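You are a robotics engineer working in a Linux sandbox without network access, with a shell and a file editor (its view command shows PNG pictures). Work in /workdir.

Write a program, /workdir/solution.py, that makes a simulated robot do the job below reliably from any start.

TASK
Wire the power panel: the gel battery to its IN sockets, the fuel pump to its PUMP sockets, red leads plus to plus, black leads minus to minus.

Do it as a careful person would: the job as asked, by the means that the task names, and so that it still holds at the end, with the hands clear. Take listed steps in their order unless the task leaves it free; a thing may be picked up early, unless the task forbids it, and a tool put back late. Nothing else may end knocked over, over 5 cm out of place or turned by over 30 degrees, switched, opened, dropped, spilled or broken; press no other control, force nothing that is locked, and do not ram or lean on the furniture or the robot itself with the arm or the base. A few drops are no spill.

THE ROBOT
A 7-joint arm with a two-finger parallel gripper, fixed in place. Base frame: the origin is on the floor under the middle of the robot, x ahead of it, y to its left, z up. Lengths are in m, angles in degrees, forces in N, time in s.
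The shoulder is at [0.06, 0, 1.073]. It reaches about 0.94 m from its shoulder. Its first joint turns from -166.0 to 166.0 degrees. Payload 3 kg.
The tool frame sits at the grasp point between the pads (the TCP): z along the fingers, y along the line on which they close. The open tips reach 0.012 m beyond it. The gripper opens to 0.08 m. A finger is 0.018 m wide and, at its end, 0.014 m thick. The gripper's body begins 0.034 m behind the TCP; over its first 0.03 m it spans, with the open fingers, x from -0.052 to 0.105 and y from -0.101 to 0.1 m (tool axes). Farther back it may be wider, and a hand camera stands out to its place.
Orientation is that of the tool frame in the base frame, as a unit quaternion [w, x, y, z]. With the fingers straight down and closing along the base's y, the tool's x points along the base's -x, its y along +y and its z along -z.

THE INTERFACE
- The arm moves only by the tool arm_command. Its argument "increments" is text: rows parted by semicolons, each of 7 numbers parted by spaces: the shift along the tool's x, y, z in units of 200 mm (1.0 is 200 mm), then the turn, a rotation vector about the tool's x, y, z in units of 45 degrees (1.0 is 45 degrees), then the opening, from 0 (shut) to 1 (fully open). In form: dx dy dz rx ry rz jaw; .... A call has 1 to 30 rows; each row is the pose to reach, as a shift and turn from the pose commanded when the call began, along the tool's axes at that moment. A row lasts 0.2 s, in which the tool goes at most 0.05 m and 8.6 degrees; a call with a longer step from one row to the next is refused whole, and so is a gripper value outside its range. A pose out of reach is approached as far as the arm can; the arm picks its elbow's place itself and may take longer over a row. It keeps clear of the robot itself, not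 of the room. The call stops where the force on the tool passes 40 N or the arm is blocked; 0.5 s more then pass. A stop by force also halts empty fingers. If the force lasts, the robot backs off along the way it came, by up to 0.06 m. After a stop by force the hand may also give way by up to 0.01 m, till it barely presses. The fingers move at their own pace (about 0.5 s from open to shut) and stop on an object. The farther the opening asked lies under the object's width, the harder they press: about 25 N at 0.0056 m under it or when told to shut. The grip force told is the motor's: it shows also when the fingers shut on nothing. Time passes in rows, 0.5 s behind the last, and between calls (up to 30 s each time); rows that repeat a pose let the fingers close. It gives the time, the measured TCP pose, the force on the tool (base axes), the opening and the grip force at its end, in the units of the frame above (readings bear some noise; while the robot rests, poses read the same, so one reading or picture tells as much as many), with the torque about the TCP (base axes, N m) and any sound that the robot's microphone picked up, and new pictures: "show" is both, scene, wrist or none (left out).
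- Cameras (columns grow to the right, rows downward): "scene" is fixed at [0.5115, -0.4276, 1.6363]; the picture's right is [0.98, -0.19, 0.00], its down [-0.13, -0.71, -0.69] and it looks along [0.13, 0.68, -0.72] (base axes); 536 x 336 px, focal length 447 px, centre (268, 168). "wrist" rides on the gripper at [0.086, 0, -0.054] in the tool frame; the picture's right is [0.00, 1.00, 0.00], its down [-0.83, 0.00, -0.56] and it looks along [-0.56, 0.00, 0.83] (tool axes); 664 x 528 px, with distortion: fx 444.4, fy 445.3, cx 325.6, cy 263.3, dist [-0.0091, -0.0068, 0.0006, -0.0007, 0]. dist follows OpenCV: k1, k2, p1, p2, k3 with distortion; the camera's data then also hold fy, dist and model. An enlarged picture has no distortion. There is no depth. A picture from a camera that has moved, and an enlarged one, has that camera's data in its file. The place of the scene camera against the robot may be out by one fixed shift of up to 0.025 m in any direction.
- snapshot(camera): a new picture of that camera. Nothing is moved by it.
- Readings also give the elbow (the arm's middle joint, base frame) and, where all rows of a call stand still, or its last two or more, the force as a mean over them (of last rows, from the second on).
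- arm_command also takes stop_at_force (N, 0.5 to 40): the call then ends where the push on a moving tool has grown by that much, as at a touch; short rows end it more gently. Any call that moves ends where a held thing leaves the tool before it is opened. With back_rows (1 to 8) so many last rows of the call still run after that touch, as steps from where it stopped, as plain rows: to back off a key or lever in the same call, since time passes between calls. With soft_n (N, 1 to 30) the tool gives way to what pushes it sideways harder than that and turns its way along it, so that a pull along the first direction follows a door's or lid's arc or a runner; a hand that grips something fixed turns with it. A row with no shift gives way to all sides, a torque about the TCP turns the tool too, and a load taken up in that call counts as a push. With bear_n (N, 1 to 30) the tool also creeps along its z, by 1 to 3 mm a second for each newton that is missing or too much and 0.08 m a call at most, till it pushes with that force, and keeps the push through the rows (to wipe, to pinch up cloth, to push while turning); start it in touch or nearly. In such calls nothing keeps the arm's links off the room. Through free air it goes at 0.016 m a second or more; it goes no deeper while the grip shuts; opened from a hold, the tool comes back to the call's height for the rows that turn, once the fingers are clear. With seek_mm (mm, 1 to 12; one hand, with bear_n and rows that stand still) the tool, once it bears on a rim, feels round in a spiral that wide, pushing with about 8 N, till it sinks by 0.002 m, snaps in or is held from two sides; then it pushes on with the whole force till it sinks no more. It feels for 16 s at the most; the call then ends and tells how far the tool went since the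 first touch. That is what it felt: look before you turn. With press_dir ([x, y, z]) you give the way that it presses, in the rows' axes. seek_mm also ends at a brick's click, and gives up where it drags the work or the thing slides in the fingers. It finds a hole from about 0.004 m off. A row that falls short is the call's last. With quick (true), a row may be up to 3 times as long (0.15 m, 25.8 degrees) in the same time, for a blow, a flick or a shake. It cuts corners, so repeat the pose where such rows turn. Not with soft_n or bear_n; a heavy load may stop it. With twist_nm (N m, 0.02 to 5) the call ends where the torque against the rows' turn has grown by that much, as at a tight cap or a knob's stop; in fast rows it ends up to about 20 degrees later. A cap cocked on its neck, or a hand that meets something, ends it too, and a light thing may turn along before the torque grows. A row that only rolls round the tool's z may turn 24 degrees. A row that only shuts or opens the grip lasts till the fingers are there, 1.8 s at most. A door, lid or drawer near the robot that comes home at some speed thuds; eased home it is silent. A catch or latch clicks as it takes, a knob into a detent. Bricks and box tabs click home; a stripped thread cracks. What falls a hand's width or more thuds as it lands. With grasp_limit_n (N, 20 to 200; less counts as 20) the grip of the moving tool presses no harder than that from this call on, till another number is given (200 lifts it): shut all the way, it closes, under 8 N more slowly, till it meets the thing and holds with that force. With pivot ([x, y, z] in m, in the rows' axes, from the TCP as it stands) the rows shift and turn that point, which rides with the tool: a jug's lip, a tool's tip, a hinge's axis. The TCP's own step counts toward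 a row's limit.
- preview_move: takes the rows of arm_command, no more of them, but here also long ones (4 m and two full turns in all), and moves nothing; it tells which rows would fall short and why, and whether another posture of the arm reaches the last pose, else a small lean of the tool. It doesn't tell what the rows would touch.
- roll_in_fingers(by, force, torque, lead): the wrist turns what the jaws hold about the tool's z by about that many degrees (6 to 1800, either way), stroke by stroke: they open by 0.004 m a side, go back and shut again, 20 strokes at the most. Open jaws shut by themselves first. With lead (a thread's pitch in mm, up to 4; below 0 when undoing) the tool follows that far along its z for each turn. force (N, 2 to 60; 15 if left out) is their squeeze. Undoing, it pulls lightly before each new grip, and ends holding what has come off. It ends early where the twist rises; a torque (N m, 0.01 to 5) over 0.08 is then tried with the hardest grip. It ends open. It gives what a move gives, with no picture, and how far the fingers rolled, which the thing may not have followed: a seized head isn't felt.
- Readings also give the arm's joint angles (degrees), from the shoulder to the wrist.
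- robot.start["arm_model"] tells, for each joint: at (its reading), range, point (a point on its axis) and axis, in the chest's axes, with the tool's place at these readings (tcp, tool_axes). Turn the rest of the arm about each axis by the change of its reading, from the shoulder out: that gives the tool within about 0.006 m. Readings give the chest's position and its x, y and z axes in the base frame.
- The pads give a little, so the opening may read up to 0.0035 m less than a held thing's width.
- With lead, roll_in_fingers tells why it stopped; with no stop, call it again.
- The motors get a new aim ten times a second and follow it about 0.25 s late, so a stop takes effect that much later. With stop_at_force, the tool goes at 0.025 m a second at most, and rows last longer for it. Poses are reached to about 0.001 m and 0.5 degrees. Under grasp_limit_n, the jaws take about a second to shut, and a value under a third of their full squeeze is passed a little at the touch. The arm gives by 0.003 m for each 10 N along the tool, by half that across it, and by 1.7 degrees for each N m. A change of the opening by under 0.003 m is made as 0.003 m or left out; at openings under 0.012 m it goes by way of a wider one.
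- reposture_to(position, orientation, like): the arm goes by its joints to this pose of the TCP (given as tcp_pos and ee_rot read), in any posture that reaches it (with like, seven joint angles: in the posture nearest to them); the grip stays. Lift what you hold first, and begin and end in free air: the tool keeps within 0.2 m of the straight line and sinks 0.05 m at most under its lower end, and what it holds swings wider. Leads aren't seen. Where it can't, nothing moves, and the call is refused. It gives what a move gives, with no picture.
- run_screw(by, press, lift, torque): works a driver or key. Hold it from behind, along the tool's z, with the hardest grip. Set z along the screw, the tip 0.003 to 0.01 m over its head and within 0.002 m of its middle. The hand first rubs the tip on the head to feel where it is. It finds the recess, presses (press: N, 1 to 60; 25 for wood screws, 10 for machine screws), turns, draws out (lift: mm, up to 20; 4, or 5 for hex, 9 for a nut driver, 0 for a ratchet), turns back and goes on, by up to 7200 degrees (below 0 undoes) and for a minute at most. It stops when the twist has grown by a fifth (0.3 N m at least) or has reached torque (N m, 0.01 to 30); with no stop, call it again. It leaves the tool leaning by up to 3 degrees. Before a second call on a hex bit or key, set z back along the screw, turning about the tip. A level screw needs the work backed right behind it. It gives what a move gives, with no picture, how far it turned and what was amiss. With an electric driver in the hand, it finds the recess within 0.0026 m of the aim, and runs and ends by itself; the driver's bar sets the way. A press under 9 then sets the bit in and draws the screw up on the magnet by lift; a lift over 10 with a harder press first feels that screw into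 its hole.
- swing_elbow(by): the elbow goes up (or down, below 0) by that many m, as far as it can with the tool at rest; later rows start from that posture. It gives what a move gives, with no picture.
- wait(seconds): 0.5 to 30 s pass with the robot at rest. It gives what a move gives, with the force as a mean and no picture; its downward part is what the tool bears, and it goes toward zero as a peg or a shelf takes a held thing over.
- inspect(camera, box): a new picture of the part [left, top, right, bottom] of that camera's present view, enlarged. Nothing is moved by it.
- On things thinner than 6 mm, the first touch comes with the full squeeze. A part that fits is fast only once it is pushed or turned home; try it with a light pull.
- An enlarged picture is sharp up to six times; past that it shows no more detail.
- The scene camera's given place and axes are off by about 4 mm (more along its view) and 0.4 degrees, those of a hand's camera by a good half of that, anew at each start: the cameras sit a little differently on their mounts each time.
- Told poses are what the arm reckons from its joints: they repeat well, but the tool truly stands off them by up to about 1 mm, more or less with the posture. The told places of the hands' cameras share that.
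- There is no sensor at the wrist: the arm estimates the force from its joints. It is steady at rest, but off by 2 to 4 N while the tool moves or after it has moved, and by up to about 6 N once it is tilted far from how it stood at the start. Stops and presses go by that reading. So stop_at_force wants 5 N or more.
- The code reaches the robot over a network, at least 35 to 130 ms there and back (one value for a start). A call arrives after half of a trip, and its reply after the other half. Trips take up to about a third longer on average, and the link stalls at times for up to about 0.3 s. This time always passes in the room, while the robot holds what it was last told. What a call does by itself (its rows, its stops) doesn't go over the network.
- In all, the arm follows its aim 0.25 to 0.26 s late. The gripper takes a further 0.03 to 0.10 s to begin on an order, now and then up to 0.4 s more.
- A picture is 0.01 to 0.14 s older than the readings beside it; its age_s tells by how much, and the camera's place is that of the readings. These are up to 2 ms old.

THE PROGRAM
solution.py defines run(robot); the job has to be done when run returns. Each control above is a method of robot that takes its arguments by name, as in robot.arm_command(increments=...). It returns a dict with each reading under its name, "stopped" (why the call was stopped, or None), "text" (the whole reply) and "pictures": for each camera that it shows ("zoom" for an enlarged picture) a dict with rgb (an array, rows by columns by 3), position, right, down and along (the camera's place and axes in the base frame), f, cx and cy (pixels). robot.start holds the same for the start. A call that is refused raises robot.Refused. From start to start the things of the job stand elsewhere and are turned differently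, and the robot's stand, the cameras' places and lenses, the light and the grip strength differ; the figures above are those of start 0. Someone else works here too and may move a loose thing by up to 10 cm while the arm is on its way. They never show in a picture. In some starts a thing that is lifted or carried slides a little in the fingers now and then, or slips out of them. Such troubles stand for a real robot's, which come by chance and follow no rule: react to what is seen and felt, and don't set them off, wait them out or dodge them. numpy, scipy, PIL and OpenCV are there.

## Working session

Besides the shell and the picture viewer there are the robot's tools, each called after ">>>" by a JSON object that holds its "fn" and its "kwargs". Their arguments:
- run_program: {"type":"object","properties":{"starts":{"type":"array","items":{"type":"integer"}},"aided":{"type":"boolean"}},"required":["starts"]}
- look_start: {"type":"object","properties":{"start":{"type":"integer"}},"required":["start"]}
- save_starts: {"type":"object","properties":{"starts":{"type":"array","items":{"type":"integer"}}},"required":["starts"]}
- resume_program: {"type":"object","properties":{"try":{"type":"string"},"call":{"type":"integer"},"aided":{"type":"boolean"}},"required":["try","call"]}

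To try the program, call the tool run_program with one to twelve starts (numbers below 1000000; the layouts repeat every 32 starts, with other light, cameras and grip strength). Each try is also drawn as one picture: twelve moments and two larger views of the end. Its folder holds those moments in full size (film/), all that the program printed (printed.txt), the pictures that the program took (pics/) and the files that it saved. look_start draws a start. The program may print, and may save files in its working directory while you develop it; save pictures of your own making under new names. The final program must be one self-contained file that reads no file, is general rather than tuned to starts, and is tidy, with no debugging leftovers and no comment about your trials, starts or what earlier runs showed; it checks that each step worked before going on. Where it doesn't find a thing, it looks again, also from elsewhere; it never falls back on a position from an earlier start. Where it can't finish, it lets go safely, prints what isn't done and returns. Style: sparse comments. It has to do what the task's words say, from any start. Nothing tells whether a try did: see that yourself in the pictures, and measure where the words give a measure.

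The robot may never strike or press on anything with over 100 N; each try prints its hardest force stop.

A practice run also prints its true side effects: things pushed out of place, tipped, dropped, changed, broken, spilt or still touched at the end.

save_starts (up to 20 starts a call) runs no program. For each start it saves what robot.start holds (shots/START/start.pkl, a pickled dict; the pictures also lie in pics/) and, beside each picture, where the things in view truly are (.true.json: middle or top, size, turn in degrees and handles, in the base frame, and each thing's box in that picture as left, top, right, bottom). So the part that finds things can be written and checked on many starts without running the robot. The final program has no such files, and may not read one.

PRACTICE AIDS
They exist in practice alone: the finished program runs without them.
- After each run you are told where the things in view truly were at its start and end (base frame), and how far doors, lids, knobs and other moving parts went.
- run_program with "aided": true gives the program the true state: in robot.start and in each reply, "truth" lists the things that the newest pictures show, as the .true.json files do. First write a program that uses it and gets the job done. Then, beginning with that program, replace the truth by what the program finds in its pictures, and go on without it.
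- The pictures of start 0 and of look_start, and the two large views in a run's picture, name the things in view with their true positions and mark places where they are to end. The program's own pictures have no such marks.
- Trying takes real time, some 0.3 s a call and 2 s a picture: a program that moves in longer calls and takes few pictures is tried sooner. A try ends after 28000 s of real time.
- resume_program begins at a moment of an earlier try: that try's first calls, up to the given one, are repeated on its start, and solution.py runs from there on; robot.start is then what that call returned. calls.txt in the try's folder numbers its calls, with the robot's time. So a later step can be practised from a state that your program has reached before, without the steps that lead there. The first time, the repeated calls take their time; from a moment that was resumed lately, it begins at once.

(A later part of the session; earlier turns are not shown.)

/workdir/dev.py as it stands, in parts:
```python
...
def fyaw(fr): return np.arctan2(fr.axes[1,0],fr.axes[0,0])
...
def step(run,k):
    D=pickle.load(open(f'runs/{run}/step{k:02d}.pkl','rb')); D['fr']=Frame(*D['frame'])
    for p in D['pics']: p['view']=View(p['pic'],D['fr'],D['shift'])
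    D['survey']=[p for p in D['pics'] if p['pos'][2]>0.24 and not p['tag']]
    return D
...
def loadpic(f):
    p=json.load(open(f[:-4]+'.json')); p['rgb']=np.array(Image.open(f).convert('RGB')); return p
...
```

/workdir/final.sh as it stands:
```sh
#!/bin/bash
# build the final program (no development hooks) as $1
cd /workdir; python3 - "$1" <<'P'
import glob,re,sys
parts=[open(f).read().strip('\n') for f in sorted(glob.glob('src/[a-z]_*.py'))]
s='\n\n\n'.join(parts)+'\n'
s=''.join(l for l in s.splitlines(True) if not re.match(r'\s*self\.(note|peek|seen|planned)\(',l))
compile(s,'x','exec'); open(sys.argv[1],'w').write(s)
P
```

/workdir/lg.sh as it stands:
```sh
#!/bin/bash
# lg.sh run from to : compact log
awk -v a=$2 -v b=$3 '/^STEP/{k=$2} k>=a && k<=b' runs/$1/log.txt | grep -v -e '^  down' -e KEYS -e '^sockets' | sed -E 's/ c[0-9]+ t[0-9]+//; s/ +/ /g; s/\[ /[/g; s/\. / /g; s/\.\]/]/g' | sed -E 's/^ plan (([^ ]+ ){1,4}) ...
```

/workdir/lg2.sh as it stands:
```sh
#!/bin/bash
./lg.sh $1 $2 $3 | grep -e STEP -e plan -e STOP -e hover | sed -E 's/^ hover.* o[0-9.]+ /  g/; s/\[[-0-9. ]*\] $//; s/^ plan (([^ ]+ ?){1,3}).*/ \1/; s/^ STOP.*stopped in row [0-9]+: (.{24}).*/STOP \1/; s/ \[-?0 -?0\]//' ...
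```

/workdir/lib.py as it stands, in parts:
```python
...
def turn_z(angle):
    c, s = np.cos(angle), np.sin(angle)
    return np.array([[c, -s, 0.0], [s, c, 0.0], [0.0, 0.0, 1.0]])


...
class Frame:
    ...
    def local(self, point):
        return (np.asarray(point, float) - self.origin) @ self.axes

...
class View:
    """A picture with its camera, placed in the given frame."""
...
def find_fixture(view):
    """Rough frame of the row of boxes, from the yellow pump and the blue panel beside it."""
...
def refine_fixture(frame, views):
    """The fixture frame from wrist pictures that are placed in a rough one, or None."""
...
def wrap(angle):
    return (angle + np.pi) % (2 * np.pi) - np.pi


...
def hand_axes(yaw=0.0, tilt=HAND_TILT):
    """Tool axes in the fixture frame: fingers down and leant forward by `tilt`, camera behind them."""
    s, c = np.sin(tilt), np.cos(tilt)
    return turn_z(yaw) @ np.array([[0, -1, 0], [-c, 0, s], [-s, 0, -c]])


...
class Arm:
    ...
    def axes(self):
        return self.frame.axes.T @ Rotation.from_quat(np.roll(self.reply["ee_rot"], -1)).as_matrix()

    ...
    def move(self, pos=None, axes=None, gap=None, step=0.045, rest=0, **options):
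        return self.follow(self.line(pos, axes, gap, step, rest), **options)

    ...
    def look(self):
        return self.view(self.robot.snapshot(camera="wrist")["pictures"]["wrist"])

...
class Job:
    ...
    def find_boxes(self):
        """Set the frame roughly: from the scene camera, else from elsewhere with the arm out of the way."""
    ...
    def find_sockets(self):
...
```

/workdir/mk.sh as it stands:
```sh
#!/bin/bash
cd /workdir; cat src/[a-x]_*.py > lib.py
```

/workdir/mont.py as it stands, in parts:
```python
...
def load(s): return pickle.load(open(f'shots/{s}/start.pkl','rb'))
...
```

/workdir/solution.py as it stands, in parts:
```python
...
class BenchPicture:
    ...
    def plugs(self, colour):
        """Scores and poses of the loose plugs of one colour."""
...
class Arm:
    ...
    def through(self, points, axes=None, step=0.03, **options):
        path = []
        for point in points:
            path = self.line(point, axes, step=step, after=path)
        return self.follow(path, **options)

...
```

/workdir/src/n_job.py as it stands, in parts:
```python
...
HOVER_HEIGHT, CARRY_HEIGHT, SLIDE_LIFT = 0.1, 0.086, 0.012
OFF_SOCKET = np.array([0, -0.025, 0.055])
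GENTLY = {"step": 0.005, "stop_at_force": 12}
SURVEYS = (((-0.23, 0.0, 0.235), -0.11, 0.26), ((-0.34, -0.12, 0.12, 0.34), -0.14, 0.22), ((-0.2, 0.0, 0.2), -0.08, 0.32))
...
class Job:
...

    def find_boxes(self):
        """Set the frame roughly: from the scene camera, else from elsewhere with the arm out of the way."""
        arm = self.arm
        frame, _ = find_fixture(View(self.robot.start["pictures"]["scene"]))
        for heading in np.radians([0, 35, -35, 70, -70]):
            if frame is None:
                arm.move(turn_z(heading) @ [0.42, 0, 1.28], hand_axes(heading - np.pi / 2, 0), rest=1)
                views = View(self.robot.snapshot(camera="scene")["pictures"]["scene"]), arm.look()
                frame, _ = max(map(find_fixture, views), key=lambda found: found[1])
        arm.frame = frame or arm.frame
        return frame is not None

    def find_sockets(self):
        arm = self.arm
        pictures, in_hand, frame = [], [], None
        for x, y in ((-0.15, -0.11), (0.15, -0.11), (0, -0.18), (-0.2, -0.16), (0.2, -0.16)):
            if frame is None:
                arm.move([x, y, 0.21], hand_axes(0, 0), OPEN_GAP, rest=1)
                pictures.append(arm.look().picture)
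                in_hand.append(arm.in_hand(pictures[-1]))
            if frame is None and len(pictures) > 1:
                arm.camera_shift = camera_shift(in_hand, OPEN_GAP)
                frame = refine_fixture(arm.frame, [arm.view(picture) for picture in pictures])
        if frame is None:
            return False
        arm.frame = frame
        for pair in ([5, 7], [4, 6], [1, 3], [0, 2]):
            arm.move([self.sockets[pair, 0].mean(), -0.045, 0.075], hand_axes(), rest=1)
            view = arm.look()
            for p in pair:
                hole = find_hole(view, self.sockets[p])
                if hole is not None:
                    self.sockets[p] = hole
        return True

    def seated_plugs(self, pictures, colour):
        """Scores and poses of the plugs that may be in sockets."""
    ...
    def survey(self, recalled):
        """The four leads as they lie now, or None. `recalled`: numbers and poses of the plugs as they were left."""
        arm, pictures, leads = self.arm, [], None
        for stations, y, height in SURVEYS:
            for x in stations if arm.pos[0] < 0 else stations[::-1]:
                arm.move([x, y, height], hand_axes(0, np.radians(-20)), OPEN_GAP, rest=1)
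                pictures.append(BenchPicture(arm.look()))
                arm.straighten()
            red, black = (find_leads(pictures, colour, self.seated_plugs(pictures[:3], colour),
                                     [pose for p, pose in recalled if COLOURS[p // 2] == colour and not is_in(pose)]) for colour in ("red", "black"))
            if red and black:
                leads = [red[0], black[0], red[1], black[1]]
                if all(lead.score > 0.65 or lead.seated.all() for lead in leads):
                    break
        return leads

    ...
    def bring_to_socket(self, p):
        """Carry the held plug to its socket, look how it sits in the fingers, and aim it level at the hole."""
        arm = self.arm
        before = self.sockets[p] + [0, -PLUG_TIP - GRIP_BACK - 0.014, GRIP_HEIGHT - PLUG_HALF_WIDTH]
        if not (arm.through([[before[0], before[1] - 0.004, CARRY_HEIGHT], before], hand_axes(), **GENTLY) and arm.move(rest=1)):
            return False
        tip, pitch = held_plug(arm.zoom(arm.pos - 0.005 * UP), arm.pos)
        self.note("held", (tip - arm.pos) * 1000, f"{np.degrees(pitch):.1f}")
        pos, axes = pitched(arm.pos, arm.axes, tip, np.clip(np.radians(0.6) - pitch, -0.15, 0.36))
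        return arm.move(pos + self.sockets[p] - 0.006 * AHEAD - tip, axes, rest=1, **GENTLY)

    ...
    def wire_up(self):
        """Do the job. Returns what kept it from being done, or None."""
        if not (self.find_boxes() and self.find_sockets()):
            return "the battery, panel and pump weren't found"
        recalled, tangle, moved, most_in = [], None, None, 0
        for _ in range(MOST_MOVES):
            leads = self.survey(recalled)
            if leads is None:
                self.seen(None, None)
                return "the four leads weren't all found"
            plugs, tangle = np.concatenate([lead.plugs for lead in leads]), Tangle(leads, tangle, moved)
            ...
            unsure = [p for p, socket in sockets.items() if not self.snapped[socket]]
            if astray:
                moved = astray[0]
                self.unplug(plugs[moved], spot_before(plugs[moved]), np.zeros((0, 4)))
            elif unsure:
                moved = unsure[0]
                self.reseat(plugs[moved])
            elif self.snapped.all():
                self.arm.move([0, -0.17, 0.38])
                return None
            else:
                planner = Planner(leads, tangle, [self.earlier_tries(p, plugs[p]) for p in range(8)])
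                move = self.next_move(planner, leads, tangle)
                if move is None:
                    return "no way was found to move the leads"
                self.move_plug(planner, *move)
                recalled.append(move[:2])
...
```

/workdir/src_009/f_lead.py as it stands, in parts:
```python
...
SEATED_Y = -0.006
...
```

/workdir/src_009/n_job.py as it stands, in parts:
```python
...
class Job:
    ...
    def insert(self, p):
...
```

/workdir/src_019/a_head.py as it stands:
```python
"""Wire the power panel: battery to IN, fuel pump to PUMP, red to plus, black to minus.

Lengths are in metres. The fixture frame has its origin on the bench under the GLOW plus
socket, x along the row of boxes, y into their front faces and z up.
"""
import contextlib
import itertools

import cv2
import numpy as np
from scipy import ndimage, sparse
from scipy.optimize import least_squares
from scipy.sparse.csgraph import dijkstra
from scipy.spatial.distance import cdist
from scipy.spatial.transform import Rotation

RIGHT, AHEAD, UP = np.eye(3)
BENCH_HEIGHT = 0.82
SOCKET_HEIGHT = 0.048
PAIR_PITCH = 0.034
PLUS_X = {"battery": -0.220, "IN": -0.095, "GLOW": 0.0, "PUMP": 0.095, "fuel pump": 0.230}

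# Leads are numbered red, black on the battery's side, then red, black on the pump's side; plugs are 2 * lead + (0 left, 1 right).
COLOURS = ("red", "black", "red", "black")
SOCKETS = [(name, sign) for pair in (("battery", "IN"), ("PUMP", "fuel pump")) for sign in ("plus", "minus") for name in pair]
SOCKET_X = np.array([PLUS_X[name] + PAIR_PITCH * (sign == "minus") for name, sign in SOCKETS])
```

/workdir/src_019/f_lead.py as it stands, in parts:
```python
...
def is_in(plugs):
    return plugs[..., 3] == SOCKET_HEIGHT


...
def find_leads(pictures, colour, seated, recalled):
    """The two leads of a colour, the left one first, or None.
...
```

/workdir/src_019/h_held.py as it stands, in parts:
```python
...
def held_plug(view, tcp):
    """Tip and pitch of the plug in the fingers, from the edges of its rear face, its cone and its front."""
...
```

```bash
cd /workdir; ./lg2.sh 023_start2076 0 30 | cut -c1-190; grep -h STOP runs/023*/log.txt | grep -v INJ | cut -c1-200; grep STEP runs/02[0-3]*/log.txt | grep -E '\(0\.[0-5]|\(-' | cut -c6-170
```

```text
0 -371,-45,-19 -254,-87,-19 | -20,-70,0 104,-71,-2 | -71,-65,9 52,-45,8 | 234,-67,2 358,-61,2 T000100 2/1 b3L@20 b3R! b3L! g0 0.64 
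1 -371,-44,-19 -254,-86,-19 | -20,-69,0 104,-72,-2 | -71,-65,9 52,-46,8 | 199,-62,0 355,-59,-24 T000100 2/1 r2L@2 r2R! r2L@16 g0 0.79 
2 -371,-44,-18 -253,-86,-20 | -19,-69,0 104,-71,-2 | 23,-64,-26 54,-47,25 | 200,-61,-1 355,-59,-24 T000000 b1L@-8 b1R@-4 b1L! g0 0.67 STOP 61 [-80.4 -76.4 57.7] [0.1 -0.6 2.6] o0.0 stopped i
3 -371,-44,-18 -254,-86,-19 | -83,-57,0 99,-67,-40 | 22,-64,-27 54,-47,25 | 201,-61,0 355,-59,-24 T000000 1/2 b3R@28 b1R@-4 b3L! g0 0.66 
4 -371,-44,-19 -254,-86,-19 | -83,-56,0 99,-68,-39 | 22,-63,-26 54,-47,26 | 199,-63,-15 280,-60,4 T000000 1/2 b1R@-4 b3L! b1L! g20 0.73 
5 -372,-44,-18 -254,-86,-20 | -88,-59,-42 -33,-63,1 | 25,-59,-24 54,-47,31 | 197,-63,-18 280,-60,4 T000000 b3L! r2R@18 r2L! g0 0.67 STOP 111 [151.6 -62.9 86.6] [1.4 -2.5 1 ] o0.0 stopped in 
6 -371,-44,-19 -254,-86,-18 | -86,-59,-39 -32,-62,-2 | 24,-59,-23 54,-47,31 | 154,-46,-12 278,-59,-13 T000000 b3L! r2R@18 r2L! g0 0.67 
7 -371,-45,-19 -254,-86,-19 | -88,-58,-44 -33,-62,-3 | 26,-59,-24 54,-47,31 | in 279,-58,-21 T000000 b3R@28 r2R@18 r2L! g0 0.67 
8 -371,-44,-19 -254,-86,-20 | -87,-59,-39 -32,-62,-4 | 25,-59,-24 54,-47,31 | in 283,-60,-25 T000000 b1L! r0L@-32 r2L@-10 g4 0.66 STOP 164 [-96.6 -71 47.5] [0.1 -2.3 -0.6] o0.0 stopped in ro
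9 -371,-44,-19 -254,-86,-19 | -89,-56,-34 -32,-62,9 | 25,-60,-24 54,-47,31 | in 283,-61,-24 T000000 b1L@-18 b1R@-6 r2L@0 g8 0.67 
10 -371,-44,-19 -254,-86,-20 | -181,-60,-1 -34,-61,-18 | 25,-59,-23 54,-47,30 | in 284,-61,-28 T000000 b1R! r2L@0 r2R@16 g0 0.65 
11 -371,-45,-18 -254,-87,-20 | -181,-61,4 in | 25,-58,-23 54,-47,31 | in 283,-59,-23 T000000 r0L@-32 r0R@-14 r0L! g0 0.78 STOP 219 [-348.1 -68.5 85.5] [0.1 -1 -0.4] o0.0 stopped in row 0: IN
12 -344,-56,-34 -254,-87,-15 | -180,-60,2 in | 25,-58,-23 54,-47,31 | in 283,-60,-23 T000000 r2L@0 r2R@16 b3R! g0 0.80 
13 -344,-57,-33 -255,-87,-15 | -181,-59,5 in | -0,-61,-4 54,-47,34 | in 283,-61,-23 T000000 r0L@-32 r0R@-14 r0L! g0 0.79 
14 -321,-60,-7 -252,-91,23 | -181,-59,5 in | -1,-61,-4 54,-47,34 | in 283,-59,-23 T000000 b1L! r0R@-16 r0L! g0 0.67 
15 -321,-60,-7 -253,-91,23 | in in | -1,-61,-3 54,-47,34 | in 284,-60,-23 T000000 b3R@28 r0R@-16 r0L! g2 0.69 
16 -321,-60,-7 -252,-91,24 | in in | -0,-61,-4 54,-46,34 | in 284,-60,-23 T000000 r2R@16 r2L! r2R! g6 0.78 
17 -320,-60,-6 -252,-91,24 | in in | 4,-58,27 160,-57,7 | in 283,-59,-29 T000001 2/3 r0R@-16 r0L! r0R! g0 0.80 STOP 324 [-245.5 -104.7 47.8] [0.1 -0.6 -1 ] o0.0 stopped in row 0: INJECTED sl
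18 -321,-60,-8 -250,-88,24 | in in | 4,-57,27 160,-56,-3 | in 284,-60,-32 T000001 2/3 r2L! r2R! b3R! g0 0.80 STOP 340 [56 -62 86.1] [1.6 -1.3 0.6] o0.0 stopped in row 0: INJECTED slip 
19 -321,-60,-8 -250,-88,24 | in in | 54,-49,-4 161,-56,5 | in 283,-59,-28 T000001 2/3 r2L! r2R! b3R! g0 0.80 
20 -321,-60,-8 -250,-88,24 | in in | in 164,-59,32 | in 283,-59,-29 T000001 2/3 r2R! b3R! r0R@-16 g0 0.80 
21 -320,-60,-8 -250,-88,25 | in in | in in | in 283,-60,-29 T000001 2/3 r0R@-16 r0L! r0R! g2 0.79 
22 -318,-61,16 -160,-62,-2 | in in | in in | in 284,-60,-32 T100001 1/0 2/3 b3R! r0L! r0R! g8 [11.5 -3.4] 0.68 
23 -318,-61,16 -160,-61,-2 | in in | in in | in in T100001 1/0 2/3 r0L! r0R! cost g0 0.79 
24 in -157,-64,23 | in in | in in | in in T100001 1/0 2/3 r0R! cost g0 [44 19.1] 0.71 
25 in in | in in | in in | in in T100001 1/0 2/3 

  STOP 219 [ 179.4 -110.2   25.5] [-1.8 -0.4  1.8] o1.6 stopped in row 16: the force on the tool changed by as much as was asked; the commanded pose now lies on the r
020_start1025/log.txt:STEP 9 c204 -332,-88,-22 -217,-134,-22 (0.99) | -26,-78,-20 42,-62,6 (0.96) | in-5 240,-64,6 (1.00) | in-6 in-5 (0.32) T000001 2/3
020_start1025/log.txt:STEP 10 c224 -332,-87,-22 -218,-134,-22 (0.99) | -119,-62,0 38,-60,-24 (0.97) | in-5 240,-64,5 (1.00) | in-6 in-6 (0.33) T000001 2/3
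020_start1025/log.txt:STEP 11 c244 -333,-88,-22 -218,-134,-22 (0.99) | -120,-64,-16 -38,-60,7 (0.96) | in-5 240,-64,5 (1.00) | in-6 in-6 (0.33) T000001 2/3
020_start1025/log.txt:STEP 12 c264 -298,-64,-17 -218,-135,-8 (1.00) | -121,-63,-19 -39,-61,3 (0.96) | in-5 240,-64,5 (1.00) | in-6 in-6 (0.40) T000001 2/3
020_start1025/log.txt:STEP 13 c288 -298,-63,-17 -217,-135,-8 (1.00) | in-5 -40,-59,-17 (0.86) | in-6 240,-65,6 (1.00) | in-6 in-6 (0.46) T000001 2/3
020_start1025/log.txt:STEP 14 c308 -292,-61,25 -140,-61,-1 (0.99) | in-5 -40,-59,-18 (0.86) | in-5 240,-64,5 (1.00) | in-6 in-6 (0.34) T100001 0/1 2/3
020_start1025/log.txt:STEP 15 c329 in-6 -137,-62,23 (1.00) | in-6 -41,-59,-18 (0.85) | in-5 240,-64,5 (1.00) | in-6 in-5 (0.41) T100001 0/1 2/3
020_start1025/log.txt:STEP 16 c350 in-6 in-6 (1.00) | in-5 -41,-59,-19 (0.82) | in-5 241,-63,6 (0.99) | in-6 in-5 (0.42) T100001 0/1 2/3
020_start1025/log.txt:STEP 17 c371 in-5 in-6 (1.00) | in-5 -41,-58,-19 (0.82) | in-5 in-6 (1.00) | in-6 in-6 (0.34) T100001 0/1 2/3
020_start1025/log.txt:STEP 18 c393 in-6 in-6 (1.00) | in-5 in-5 (0.76) | in-5 in-5 (1.00) | in-6 in-5 (0.28) T100001 0/1 2/3
```

```bash
cd /workdir && cat > fb.py <<'E'


def run(robot):
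    f=robot.snapshot
    def g(**kw):
        r=f(**kw)
        if kw['camera']=='scene': r['pictures']['scene']['rgb']=r['pictures']['scene']['rgb']*0
        return r
    robot.snapshot=g; robot.start['pictures']['scene']['rgb']=robot.start['pictures']['scene']['rgb']*0
    job=Job(robot); a=job.find_boxes(); o=job.arm.frame.origin.copy(); print(a,o.round(3),job.arm.reply['tcp_pos'],job.arm.reply['time']); print(a and job.find_sockets(),(job.arm.frame.origin-o).round(3),np.degrees(np.arctan2(job.arm.frame.axes[1,0],job.arm.frame.axes[0,0])).round(1))
E
cat lib.py fb.py > solution.py; ls shots | wc -l; ls shots | sort -n | tr '\n' ' '
```

```text
32
0 1 2 3 4 5 6 7 8 9 10 11 12 13 14 15 16 17 18 19 20 21 22 23 24 25 26 27 28 29 30 31 
```

>>> {"fn": "run_program", "kwargs": {"starts": [3075,3092,3100]}}

```text
start 3075: the program ran to its end; ended at 14 s after 15 calls; force stops 0; side effects: none; picture: runs/024_start3075/film.png
truly, at the start (base frame, m): red lead middle [0.221, 0.359, 0.819]; red plug middle [0.216, 0.458, 0.826], turned -36.0 degrees; red plug middle [0.316, 0.385, 0.826], turned -36.0 degrees; black lead middle [0.477, 0.183, 0.823]; black plug middle [0.494, 0.28, 0.826], turned -49.0 degrees; black plug middle [0.575, 0.186, 0.826], turned -48.0 degrees; red lead middle [0.512, 0.149, 0.824]; red plug middle [0.517, 0.248, 0.826], turned -41.0 degrees; red plug middle [0.61, 0.165, 0.826], turned -42.0 degrees; black lead middle [0.651, -0.005, 0.822]; black plug middle [0.607, 0.083, 0.826], turned -12.0 degrees; black plug middle [0.728, 0.056, 0.826], turned -12.0 degrees
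truly, at the end (base frame, m): red lead middle [0.221, 0.359, 0.819]; red plug middle [0.216, 0.458, 0.826], turned -36.0 degrees; red plug middle [0.316, 0.385, 0.826], turned -36.0 degrees; black lead middle [0.477, 0.183, 0.823]; black plug middle [0.494, 0.28, 0.826], turned -49.0 degrees; black plug middle [0.575, 0.186, 0.826], turned -48.0 degrees; red lead middle [0.512, 0.149, 0.824]; red plug middle [0.517, 0.248, 0.826], turned -41.0 degrees; red plug middle [0.61, 0.165, 0.826], turned -42.0 degrees; black lead middle [0.651, -0.005, 0.822]; black plug middle [0.607, 0.083, 0.826], turned -12.0 degrees; black plug middle [0.728, 0.056, 0.826], turned -12.0 degrees; nitro engine middle [0.557, 0.647, 0.865], turned -65.0 degrees; clutch shoe middle [0.386, 0.772, 0.822], turned -9.0 degrees; rear foam wheel middle [0.498, 0.788, 0.85], turned -12.0 degrees; steel parts dish middle [0.707, 0.623, 0.832], turned -45.0 degrees
truly, parts that move: bench scale tare button slides from 0 (shut) to 2 (open) mm: -0 at the start, -0 to -0 on the way, -0 at the end
True [0.567 0.304 0.82 ] [0.4197, -0.0003, 1.2799] 1.6
True [-0.005  0.011 -0.   ] -45.1

start 3092: the program ran to its end; ended at 16 s after 15 calls; force stops 0; side effects: none; picture: runs/024_start3092/film.png
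truly, at the start (base frame, m): red lead middle [0.43, 0.311, 0.821]; red plug middle [0.443, 0.409, 0.826], turned -47.0 degrees; red plug middle [0.528, 0.319, 0.826], turned -47.0 degrees; black lead middle [0.564, 0.25, 0.823]; black plug middle [0.576, 0.355, 0.826], turned -46.0 degrees; black plug middle [0.662, 0.266, 0.826], turned -46.0 degrees; red lead middle [0.609, 0.203, 0.822]; red plug middle [0.61, 0.301, 0.826], turned -39.0 degrees; red plug middle [0.705, 0.223, 0.826], turned -39.0 degrees; black lead middle [0.789, -0.002, 0.822]; black plug middle [0.767, 0.094, 0.826], turned -26.0 degrees; black plug middle [0.878, 0.039, 0.826], turned -26.0 degrees
truly, at the end (base frame, m): red lead middle [0.43, 0.311, 0.821]; red plug middle [0.443, 0.409, 0.826], turned -47.0 degrees; red plug middle [0.528, 0.319, 0.826], turned -47.0 degrees; black lead middle [0.564, 0.25, 0.823]; black plug middle [0.576, 0.355, 0.826], turned -46.0 degrees; black plug middle [0.662, 0.266, 0.826], turned -46.0 degrees; red lead middle [0.609, 0.203, 0.822]; red plug middle [0.61, 0.301, 0.826], turned -39.0 degrees; red plug middle [0.705, 0.223, 0.826], turned -39.0 degrees; black lead middle [0.789, -0.002, 0.822]; black plug middle [0.767, 0.094, 0.826], turned -26.0 degrees; black plug middle [0.878, 0.039, 0.826], turned -26.0 degrees; nitro engine middle [0.699, 0.648, 0.865], turned -65.0 degrees; clutch shoe middle [0.545, 0.752, 0.822], turned -6.0 degrees; clutch shoe middle [0.528, 0.772, 0.822], turned -9.0 degrees; rear foam wheel middle [0.639, 0.788, 0.85], turned -12.0 degrees
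truly, parts that move: bench scale tare button slides from 0 (shut) to 2 (open) mm: -0 at the start, -0 to -0 on the way, -0 at the end
True [0.709 0.323 0.82 ] [0.4197, -0.0009, 1.2798] 2.0
True [-0.008 -0.007  0.   ] -45.0

start 3100: the program ran to its end; ended at 18 s after 18 calls; force stops 0; side effects: none; picture: runs/024_start3100/film.png
truly, at the start (base frame, m): red lead middle [0.295, 0.598, 0.822]; red plug middle [0.337, 0.687, 0.826], turned -64.0 degrees; red plug middle [0.391, 0.575, 0.826], turned -64.0 degrees; black lead middle [0.555, 0.324, 0.822]; black plug middle [0.568, 0.422, 0.826], turned -44.0 degrees; black plug middle [0.654, 0.333, 0.826], turned -47.0 degrees; red lead middle [0.54, 0.363, 0.824]; red plug middle [0.536, 0.461, 0.826], turned -36.0 degrees; red plug middle [0.636, 0.388, 0.826], turned -36.0 degrees; black lead middle [0.743, 0.145, 0.822]; black plug middle [0.749, 0.244, 0.826], turned -42.0 degrees; black plug middle [0.841, 0.161, 0.826], turned -42.0 degrees
truly, at the end (base frame, m): red lead middle [0.295, 0.598, 0.822]; red plug middle [0.337, 0.687, 0.826], turned -64.0 degrees; red plug middle [0.391, 0.575, 0.826], turned -64.0 degrees; black lead middle [0.555, 0.324, 0.822]; black plug middle [0.568, 0.422, 0.826], turned -44.0 degrees; black plug middle [0.654, 0.333, 0.826], turned -47.0 degrees; red lead middle [0.54, 0.363, 0.824]; red plug middle [0.536, 0.461, 0.826], turned -36.0 degrees; red plug middle [0.636, 0.388, 0.826], turned -36.0 degrees; black lead middle [0.743, 0.145, 0.822]; black plug middle [0.749, 0.244, 0.826], turned -42.0 degrees; black plug middle [0.841, 0.161, 0.826], turned -42.0 degrees; nitro engine middle [0.628, 0.789, 0.865], turned -65.0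 degrees; clutch shoe middle [0.457, 0.914, 0.822], turned -9.0 degrees; rear foam wheel middle [0.569, 0.929, 0.85], turned -12.0 degrees; steel parts dish middle [0.778, 0.764, 0.832], turned -45.0 degrees
truly, parts that move: bench scale tare button slides from 0 (shut) to 2 (open) mm: -0 at the start, -0 to -0 on the way, -0 at the end
True [0.634 0.457 0.82 ] [0.3437, 0.2422, 1.2806] 4.6
True [-0.004 -0.001  0.   ] -44.9
```

>>> {"fn": "save_starts", "kwargs": {"starts": [5000,5001,5002,5003,5004,5005,5006,5007,5008,5009,5010,5011,5012,5013,5014,5015,5016,5017,5018,5019]}}

```text
shots/5000: start.pkl, pics/000_scene.true.json, pics/000_wrist.true.json
shots/5001: start.pkl, pics/000_scene.true.json, pics/000_wrist.true.json
shots/5002: start.pkl, pics/000_scene.true.json, pics/000_wrist.true.json
shots/5003: start.pkl, pics/000_scene.true.json, pics/000_wrist.true.json
shots/5004: start.pkl, pics/000_scene.true.json, pics/000_wrist.true.json
shots/5005: start.pkl, pics/000_scene.true.json, pics/000_wrist.true.json
shots/5006: start.pkl, pics/000_scene.true.json, pics/000_wrist.true.json
shots/5007: start.pkl, pics/000_scene.true.json, pics/000_wrist.true.json
shots/5008: start.pkl, pics/000_scene.true.json, pics/000_wrist.true.json
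shots/5009: start.pkl, pics/000_scene.true.json, pics/000_wrist.true.json
shots/5010: start.pkl, pics/000_scene.true.json, pics/000_wrist.true.json
shots/5011: start.pkl, pics/000_scene.true.json, pics/000_wrist.true.json
shots/5012: start.pkl, pics/000_scene.true.json, pics/000_wrist.true.json
shots/5013: start.pkl, pics/000_scene.true.json, pics/000_wrist.true.json
shots/5014: start.pkl, pics/000_scene.true.json, pics/000_wrist.true.json
shots/5015: start.pkl, pics/000_scene.true.json, pics/000_wrist.true.json
shots/5016: start.pkl, pics/000_scene.true.json, pics/000_wrist.true.json
shots/5017: start.pkl, pics/000_scene.true.json, pics/000_wrist.true.json
shots/5018: start.pkl, pics/000_scene.true.json, pics/000_wrist.true.json
shots/5019: start.pkl, pics/000_scene.true.json, pics/000_wrist.true.json
```

```bash
cd /workdir && cat > t17.py <<'E'
from dev import *
import sys
F={}
for f in glob.glob('shots/*/pics/000_scene.png')+glob.glob('runs/*/pics/000_scene.png'):
    s=int(re.findall(r'(?:shots/|start)(\d+)',f)[0]); F[s]=f
T={}
for f in glob.glob('runs/02[0-3]_*/step01.pkl'):
    T[int(re.findall(r'start(\d+)',f)[0])%32]=pickle.load(open(f,'rb'))['frame']
print(len(F),len(T))
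R=[]
for s,f in sorted(F.items()):
    p=loadpic(f); fr,sc=find_fixture(View(p)); t=Frame(*T[s%32])
    e=t.local(fr.origin)*1000 if fr else np.zeros(3)
    R.append((s,sc,e[0],e[1],np.degrees(wrap(fyaw(fr)-fyaw(t))) if fr else 0,p['rgb'].mean()))
R=np.array(R); np.set_printoptions(precision=2)
print(R[np.argsort(R[:,1])[:6]]); print(R[np.argsort(-np.hypot(R[:,2],R[:,3]))[:5]]); print(abs(R[:,4]).max(),R[:,5].min(),R[:,5].max())
E
time python3 t17.py
```

```text
114 32
[[   1.      0.71   16.03   11.9     0.32  109.84]
 [2077.      0.74  -14.85   17.55    2.57  122.36]
 [  10.      0.74   -5.23   10.19   -0.    110.29]
 [5003.      0.78    3.25    6.      0.16  110.25]
 [2060.      0.8    31.38   31.65    1.    129.67]
 [1049.      0.8    -8.9     0.65    0.79  118.01]]
[[2060.      0.8    31.38   31.65    1.    129.67]
 [1029.      0.86   -9.43   43.05    0.94  115.82]
 [2059.      0.86  -10.74   38.25    2.16  140.87]
 [5011.      0.88  -18.44   33.04    1.03  103.46]
 [  48.      0.87   -4.32   34.73    0.51  128.61]]
2.5687479872144285 87.44091854714523 158.80574619462212
real	0m59.828s
user	0m49.365s
sys	0m11.780s
```

```bash
cd /workdir && python3 - <<'E'
s=open('src/n_job.py').read()
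a=s.index('    def find_boxes'); b=s.index('        pictures, in_hand, frame = [], [], None')
s=s[:a]+'''    def rough_frames(self):
        """Guesses at the fixture frame: from the scene camera, then from elsewhere with the arm out of the way."""
        arm = self.arm
        yield find_fixture(View(self.robot.start["pictures"]["scene"]))[0]
        for heading in np.radians([0, 35, 70, -35, -70]):
            arm.frame = Frame()
            arm.move(turn_z(heading) @ [0.42, 0, 1.28], hand_axes(heading - np.pi / 2, 0), rest=1)
            views = View(self.robot.snapshot(camera="scene")["pictures"]["scene"]), arm.look()
            yield max(map(find_fixture, views), key=lambda found: found[1])[0]

    def find_sockets(self, rough):
        """Set the frame and the sockets from close by. False if they aren't near the rough frame."""
        arm = self.arm
        arm.frame = rough
'''+s[b:].replace('        pictures, in_hand, frame = [], [], None','        pictures, in_hand, frame = [], [], None',1)
s=s.replace('refine_fixture(arm.frame, [arm.view','refine_fixture(rough, [arm.view')
s=s.replace('if not (self.find_boxes() and self.find_sockets()):','if not any(self.find_sockets(frame) for frame in self.rough_frames() if frame):')
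open('src/n_job.py','w').write(s)
E
sed -n 20,65p src/n_job.py; cat t14.py | head -30; grep -h hover runs/02[0-3]*/log.txt | awk '{for(i=1;i<=NF;i++) if($i ~ /^0\.[0-9][0-9]$/) print $i}' | sort -n | head -12 | tr '\n' ' '
```

```text
    turn = Rotation.from_rotvec(angle * RIGHT).as_matrix()
    return pivot + turn @ (pos - pivot), turn @ axes


class Job:
    def __init__(self, robot):
        self.robot, self.arm = robot, Arm(robot)
        self.sockets = grid(SOCKET_X, [0], [SOCKET_HEIGHT])
        self.snapped = np.zeros(8, bool)
        self.tried, self.knot, self.idle = [], None, 0

    def rough_frames(self):
        """Guesses at the fixture frame: from the scene camera, then from elsewhere with the arm out of the way."""
        arm = self.arm
        yield find_fixture(View(self.robot.start["pictures"]["scene"]))[0]
        for heading in np.radians([0, 35, 70, -35, -70]):
            arm.frame = Frame()
            arm.move(turn_z(heading) @ [0.42, 0, 1.28], hand_axes(heading - np.pi / 2, 0), rest=1)
            views = View(self.robot.snapshot(camera="scene")["pictures"]["scene"]), arm.look()
            yield max(map(find_fixture, views), key=lambda found: found[1])[0]

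    def find_sockets(self, rough):
        """Set the frame and the sockets from close by. False if they aren't near the rough frame."""
        arm = self.arm
        arm.frame = rough
        pictures, in_hand, frame = [], [], None
        for x, y in ((-0.15, -0.11), (0.15, -0.11), (0, -0.18), (-0.2, -0.16), (0.2, -0.16)):
            if frame is None:
                arm.move([x, y, 0.21], hand_axes(0, 0), OPEN_GAP, rest=1)
                pictures.append(arm.look().picture)
                in_hand.append(arm.in_hand(pictures[-1]))
            if frame is None and len(pictures) > 1:
                arm.camera_shift = camera_shift(in_hand, OPEN_GAP)
                frame = refine_fixture(rough, [arm.view(picture) for picture in pictures])
        if frame is None:
            return False
        arm.frame = frame
        for pair in ([5, 7], [4, 6], [1, 3], [0, 2]):
            arm.move([self.sockets[pair, 0].mean(), -0.045, 0.075], hand_axes(), rest=1)
            view = arm.look()
            for p in pair:
                hole = find_hole(view, self.sockets[p])
                if hole is not None:
                    self.sockets[p] = hole
        return True

# unexplained moves of leads between consecutive surveys, from the logs
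import re,glob,sys,numpy as np
for run in sys.argv[1:]:
  for f in sorted(glob.glob(f'runs/{run}_start*/log.txt')):
    prev=None; mv=None
    for line in open(f):
        if line.startswith('STEP') and '|' in line:
            k=line.split()[1]; body=line.split(None,3)[3]
            L=[[None if t.startswith('in') else np.array(list(map(float,t.split(',')))) for t in part.split()[:2]] for part in body.split(' | ')]
            if prev:
                for i in range(4):
                    d=[np.linalg.norm((a-b)[:2]) if a is not None and b is not None else (0 if a is None and b is None else 99) for a,b in zip(L[i],prev[i])]
                    if i!=mv and max(d)>12: print(f.split('/')[1],'step',k,'lead',i,'moved',mv,np.round(d))
            prev=L
        if line.startswith(' plan') and len(line.split())>3: mv=int(line.split()[1][1])
        if line.startswith('  hover'):
            m=re.search(r'\] (\d\.\d\d) \[',line)
            if m and float(m.group(1))<0.3: print(f.split('/')[1],'step',k,'hover low',m.group(1))
0.23 0.27 0.30 0.31 0.32 0.34 0.35 0.41 0.44 0.45 0.46 0.47 
```

```bash
cd /workdir && for r in 020 021 022 023; do python3 t14.py $r | cut -c1-160 | head -12; done
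```

```text
020_start1027 step 1 lead 1 moved None [ 6. 21.]
020_start1027 step 1 lead 2 moved None [11. 99.]
020_start1027 step 2 lead 1 moved None [ 3. 39.]
020_start1027 step 2 lead 2 moved None [99  0]
020_start1027 step 3 lead 1 moved None [145. 138.]
020_start1049 step 2 lead 3 moved 2 [18.  1.]
020_start1059 step 1 lead 1 moved None [ 6. 22.]
020_start1059 step 1 lead 2 moved None [10. 99.]
020_start1059 step 2 lead 1 moved None [ 0. 21.]
020_start1059 step 2 lead 2 moved None [99  0]
020_start1059 step 3 lead 1 moved None [144. 130.]
020_start1091 step 1 lead 1 moved None [ 6. 22.]
021_start2051 step 1 lead 1 moved None [ 7. 21.]
021_start2051 step 1 lead 2 moved None [11. 99.]
021_start2051 step 2 lead 1 moved None [ 1. 25.]
021_start2051 step 2 lead 2 moved None [99  0]
021_start2051 step 3 lead 1 moved None [144. 129.]
022_start2069 step 8 hover low 0.23
022_start2069 step 11 hover low 0.27
023_start2073 step 3 lead 3 moved 2 [18.  0.]
```

```bash
cd /workdir && ./mk.sh && ./final.sh cand.py && wc cand.py && awk 'length>132{print NR": "length}' cand.py | tr '\n' ' '; python3 - <<'E'
import ast,re,collections
s=open('/workdir/cand.py').read(); t=ast.parse(s)
words=collections.Counter(re.findall(r'[A-Za-z_]\w*',s))
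print()
for n in ast.walk(t):
    if isinstance(n,(ast.FunctionDef,ast.ClassDef)) and words[n.name]<2: print('unused def',n.name)
    if isinstance(n,ast.Name) and isinstance(n.ctx,ast.Store) and words[n.id]<2: print('unused name',n.id,n.lineno)
    if isinstance(n,ast.Attribute) and isinstance(n.ctx,ast.Store) and len(re.findall(r'\.'+n.attr+r'\b',s))<2: print('unused attr',n.attr,n.lineno)
    if isinstance(n,ast.FunctionDef):
        st={m.id for m in ast.walk(n) if isinstance(m,ast.Name) and isinstance(m.ctx,ast.Store)}|{a.arg for a in n.args.args}; ld={m.id for m in ast.walk(n) if isinstance(m,ast.Name) and isinstance(m.ctx,ast.Load)}
        if st-ld-{'_','self'}: print(n.name,st-ld-{'_'})
E
awk 'length>132{print NR": "$0}' cand.py; grep -n '#' cand.py
```

```text
 1398  9410 74738 cand.py
528: 133 638: 134 751: 134 1009: 140 1174: 138 1186: 149 
528:     plugs += [(0.15, pose) for pose in recalled if all(np.linalg.norm((pose - plug) * [1, 1, 0.01, 1]) > 0.005 for _, plug in plugs)]
638:         ways = [np.abs(lead.plugs[:, 0] - sockets).mean() - lead.seated.sum() for lead, sockets in zip(leads, SOCKET_X.reshape(4, 2))]
751:     return sparse.csr_matrix((np.ones(cells.size), cells.ravel(), np.arange(len(cells) + 1) * cells.shape[1]), (len(cells), 200 ** 2))
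1009:         strength[:, 5:] = np.where(rows[:, -1:, 11] - rows[:, 1:2, 11] > 0.36 * (rows[:, 1:2, 11] - rows[:, 2:3, 11]), strength[:, 5:], 0.1)
1174:                 found.append((score + 0.2 + 0.6 * self.snapped[p], np.array([x, pose[1] if score > 0.3 else SEATED_Y, 0, SOCKET_HEIGHT])))
1186:                                      [pose for p, pose in recalled if COLOURS[p // 2] == colour and not is_in(pose)]) for colour in ("red", "black"))
23:# Leads are numbered red, black on the battery's side, then red, black on the pump's side; plugs are 2 * lead + (0 left, 1 right).
240:# A plug's pose is (x, y, yaw, height). Its own y runs from the cord to the pin's tip.
815:            # A loose plug turns outward as the cord is stretched, and inward as it is squeezed.
900:            # Hooked leads drag each other along, and a cord follows its plug over another one only if it goes well past it.
1010:        # A plug that lay nose down was gripped with its rear end higher.
```

```bash
cd /workdir && python3 - <<'E'
def sub(f,a,b):
    s=open(f).read(); assert s.count(a)==1,(f,a); open(f,'w').write(s.replace(a,b))
sub('src/f_lead.py','''    plugs += [(0.15, pose) for pose in recalled if all(np.linalg.norm((pose - plug) * [1, 1, 0.01, 1]) > 0.005 for _, plug in plugs)]
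''','''    plugs += [(0.15, pose) for pose in recalled
              if all(np.linalg.norm((pose - plug) * [1, 1, 0.01, 1]) > 0.005 for _, plug in plugs)]
''')
sub('src/f_lead.py','''        ways = [np.abs(lead.plugs[:, 0] - sockets).mean() - lead.seated.sum() for lead, sockets in zip(leads, SOCKET_X.reshape(4, 2))]
''','''        ways = [np.abs(lead.plugs[:, 0] - xs).mean() - lead.seated.sum() for lead, xs in zip(leads, SOCKET_X.reshape(4, 2))]
''')
sub('src/g_plan.py','''    return sparse.csr_matrix((np.ones(cells.size), cells.ravel(), np.arange(len(cells) + 1) * cells.shape[1]), (len(cells), 200 ** 2))
''','''    row_starts = np.arange(len(cells) + 1) * cells.shape[1]
    return sparse.csr_matrix((np.ones(cells.size), cells.ravel(), row_starts), (len(cells), 200 ** 2))
''')
sub('src/h_held.py','''        strength[:, 5:] = np.where(rows[:, -1:, 11] - rows[:, 1:2, 11] > 0.36 * (rows[:, 1:2, 11] - rows[:, 2:3, 11]), strength[:, 5:], 0.1)
''','''        front, top, middle = (rows[:, [part], 11] for part in (-1, 1, 2))
        strength[:, 5:] = np.where(front - top > 0.36 * (top - middle), strength[:, 5:], 0.1)
''')
sub('src/n_job.py','''                found.append((score + 0.2 + 0.6 * self.snapped[p], np.array([x, pose[1] if score > 0.3 else SEATED_Y, 0, SOCKET_HEIGHT])))
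''','''                y = pose[1] if score > 0.3 else SEATED_Y
                found.append((score + 0.2 + 0.6 * self.snapped[p], np.array([x, y, 0, SOCKET_HEIGHT])))
''')
sub('src/n_job.py','''        arm, pictures, leads = self.arm, [], None
''','''        arm, pictures, leads = self.arm, [], None
        loose = {colour: [pose for p, pose in recalled if COLOURS[p // 2] == colour and not is_in(pose)] for colour in COLOURS}
''')
sub('src/n_job.py','''            red, black = (find_leads(pictures, colour, self.seated_plugs(pictures[:3], colour),
                                     [pose for p, pose in recalled if COLOURS[p // 2] == colour and not is_in(pose)]) for colour in ("red", "black"))
''','''            red, black = (find_leads(pictures, colour, self.seated_plugs(pictures[:3], colour), loose[colour]) for colour in loose)
''')
sub('src/n_job.py','''        if not (arm.through([[before[0], before[1] - 0.004, CARRY_HEIGHT], before], hand_axes(), **GENTLY) and arm.move(rest=1)):
''','''        above = [before[0], before[1] - 0.004, CARRY_HEIGHT]
        if not (arm.through([above, before], hand_axes(), **GENTLY) and arm.move(rest=1)):
''')
sub('src/n_job.py','self.arm.move([0, -0.17, 0.38])','self.arm.move(PARKED)')
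sub('src/n_job.py','''OFF_SOCKET = np.array([0, -0.025, 0.055])
''','''OFF_SOCKET, PARKED = np.array([0, -0.025, 0.055]), np.array([0, -0.17, 0.38])
''')
sub('src/a_head.py','''# Leads are numbered red, black on the battery's side, then red, black on the pump's side; plugs are 2 * lead + (0 left, 1 right).
''','''# Leads 0 and 1 go to the battery, 2 and 3 to the pump. A lead's left plug is 2 * lead, its right one 2 * lead + 1.
''')
E
./mk.sh && ./final.sh solution.py && awk 'length>130{print NR": "length}' solution.py | tr '\n' ' '; python3 - <<'E'
import sys; sys.path.insert(0,'/workdir')
from dev import *
D=step('020_start1057',18); p=[p for p in D['pics'] if p['pic']['f']>1000][1]; t,a=held_plug(p['view'],p['pos']); print((t-p['pos'])*1000,np.degrees(a))
E
cp solution.py final_025.py
```

```text
188: 131 728: 132 832: 132 1067: 131 1190: 131 [ -0.388  35.356 -13.879] -4.75
```

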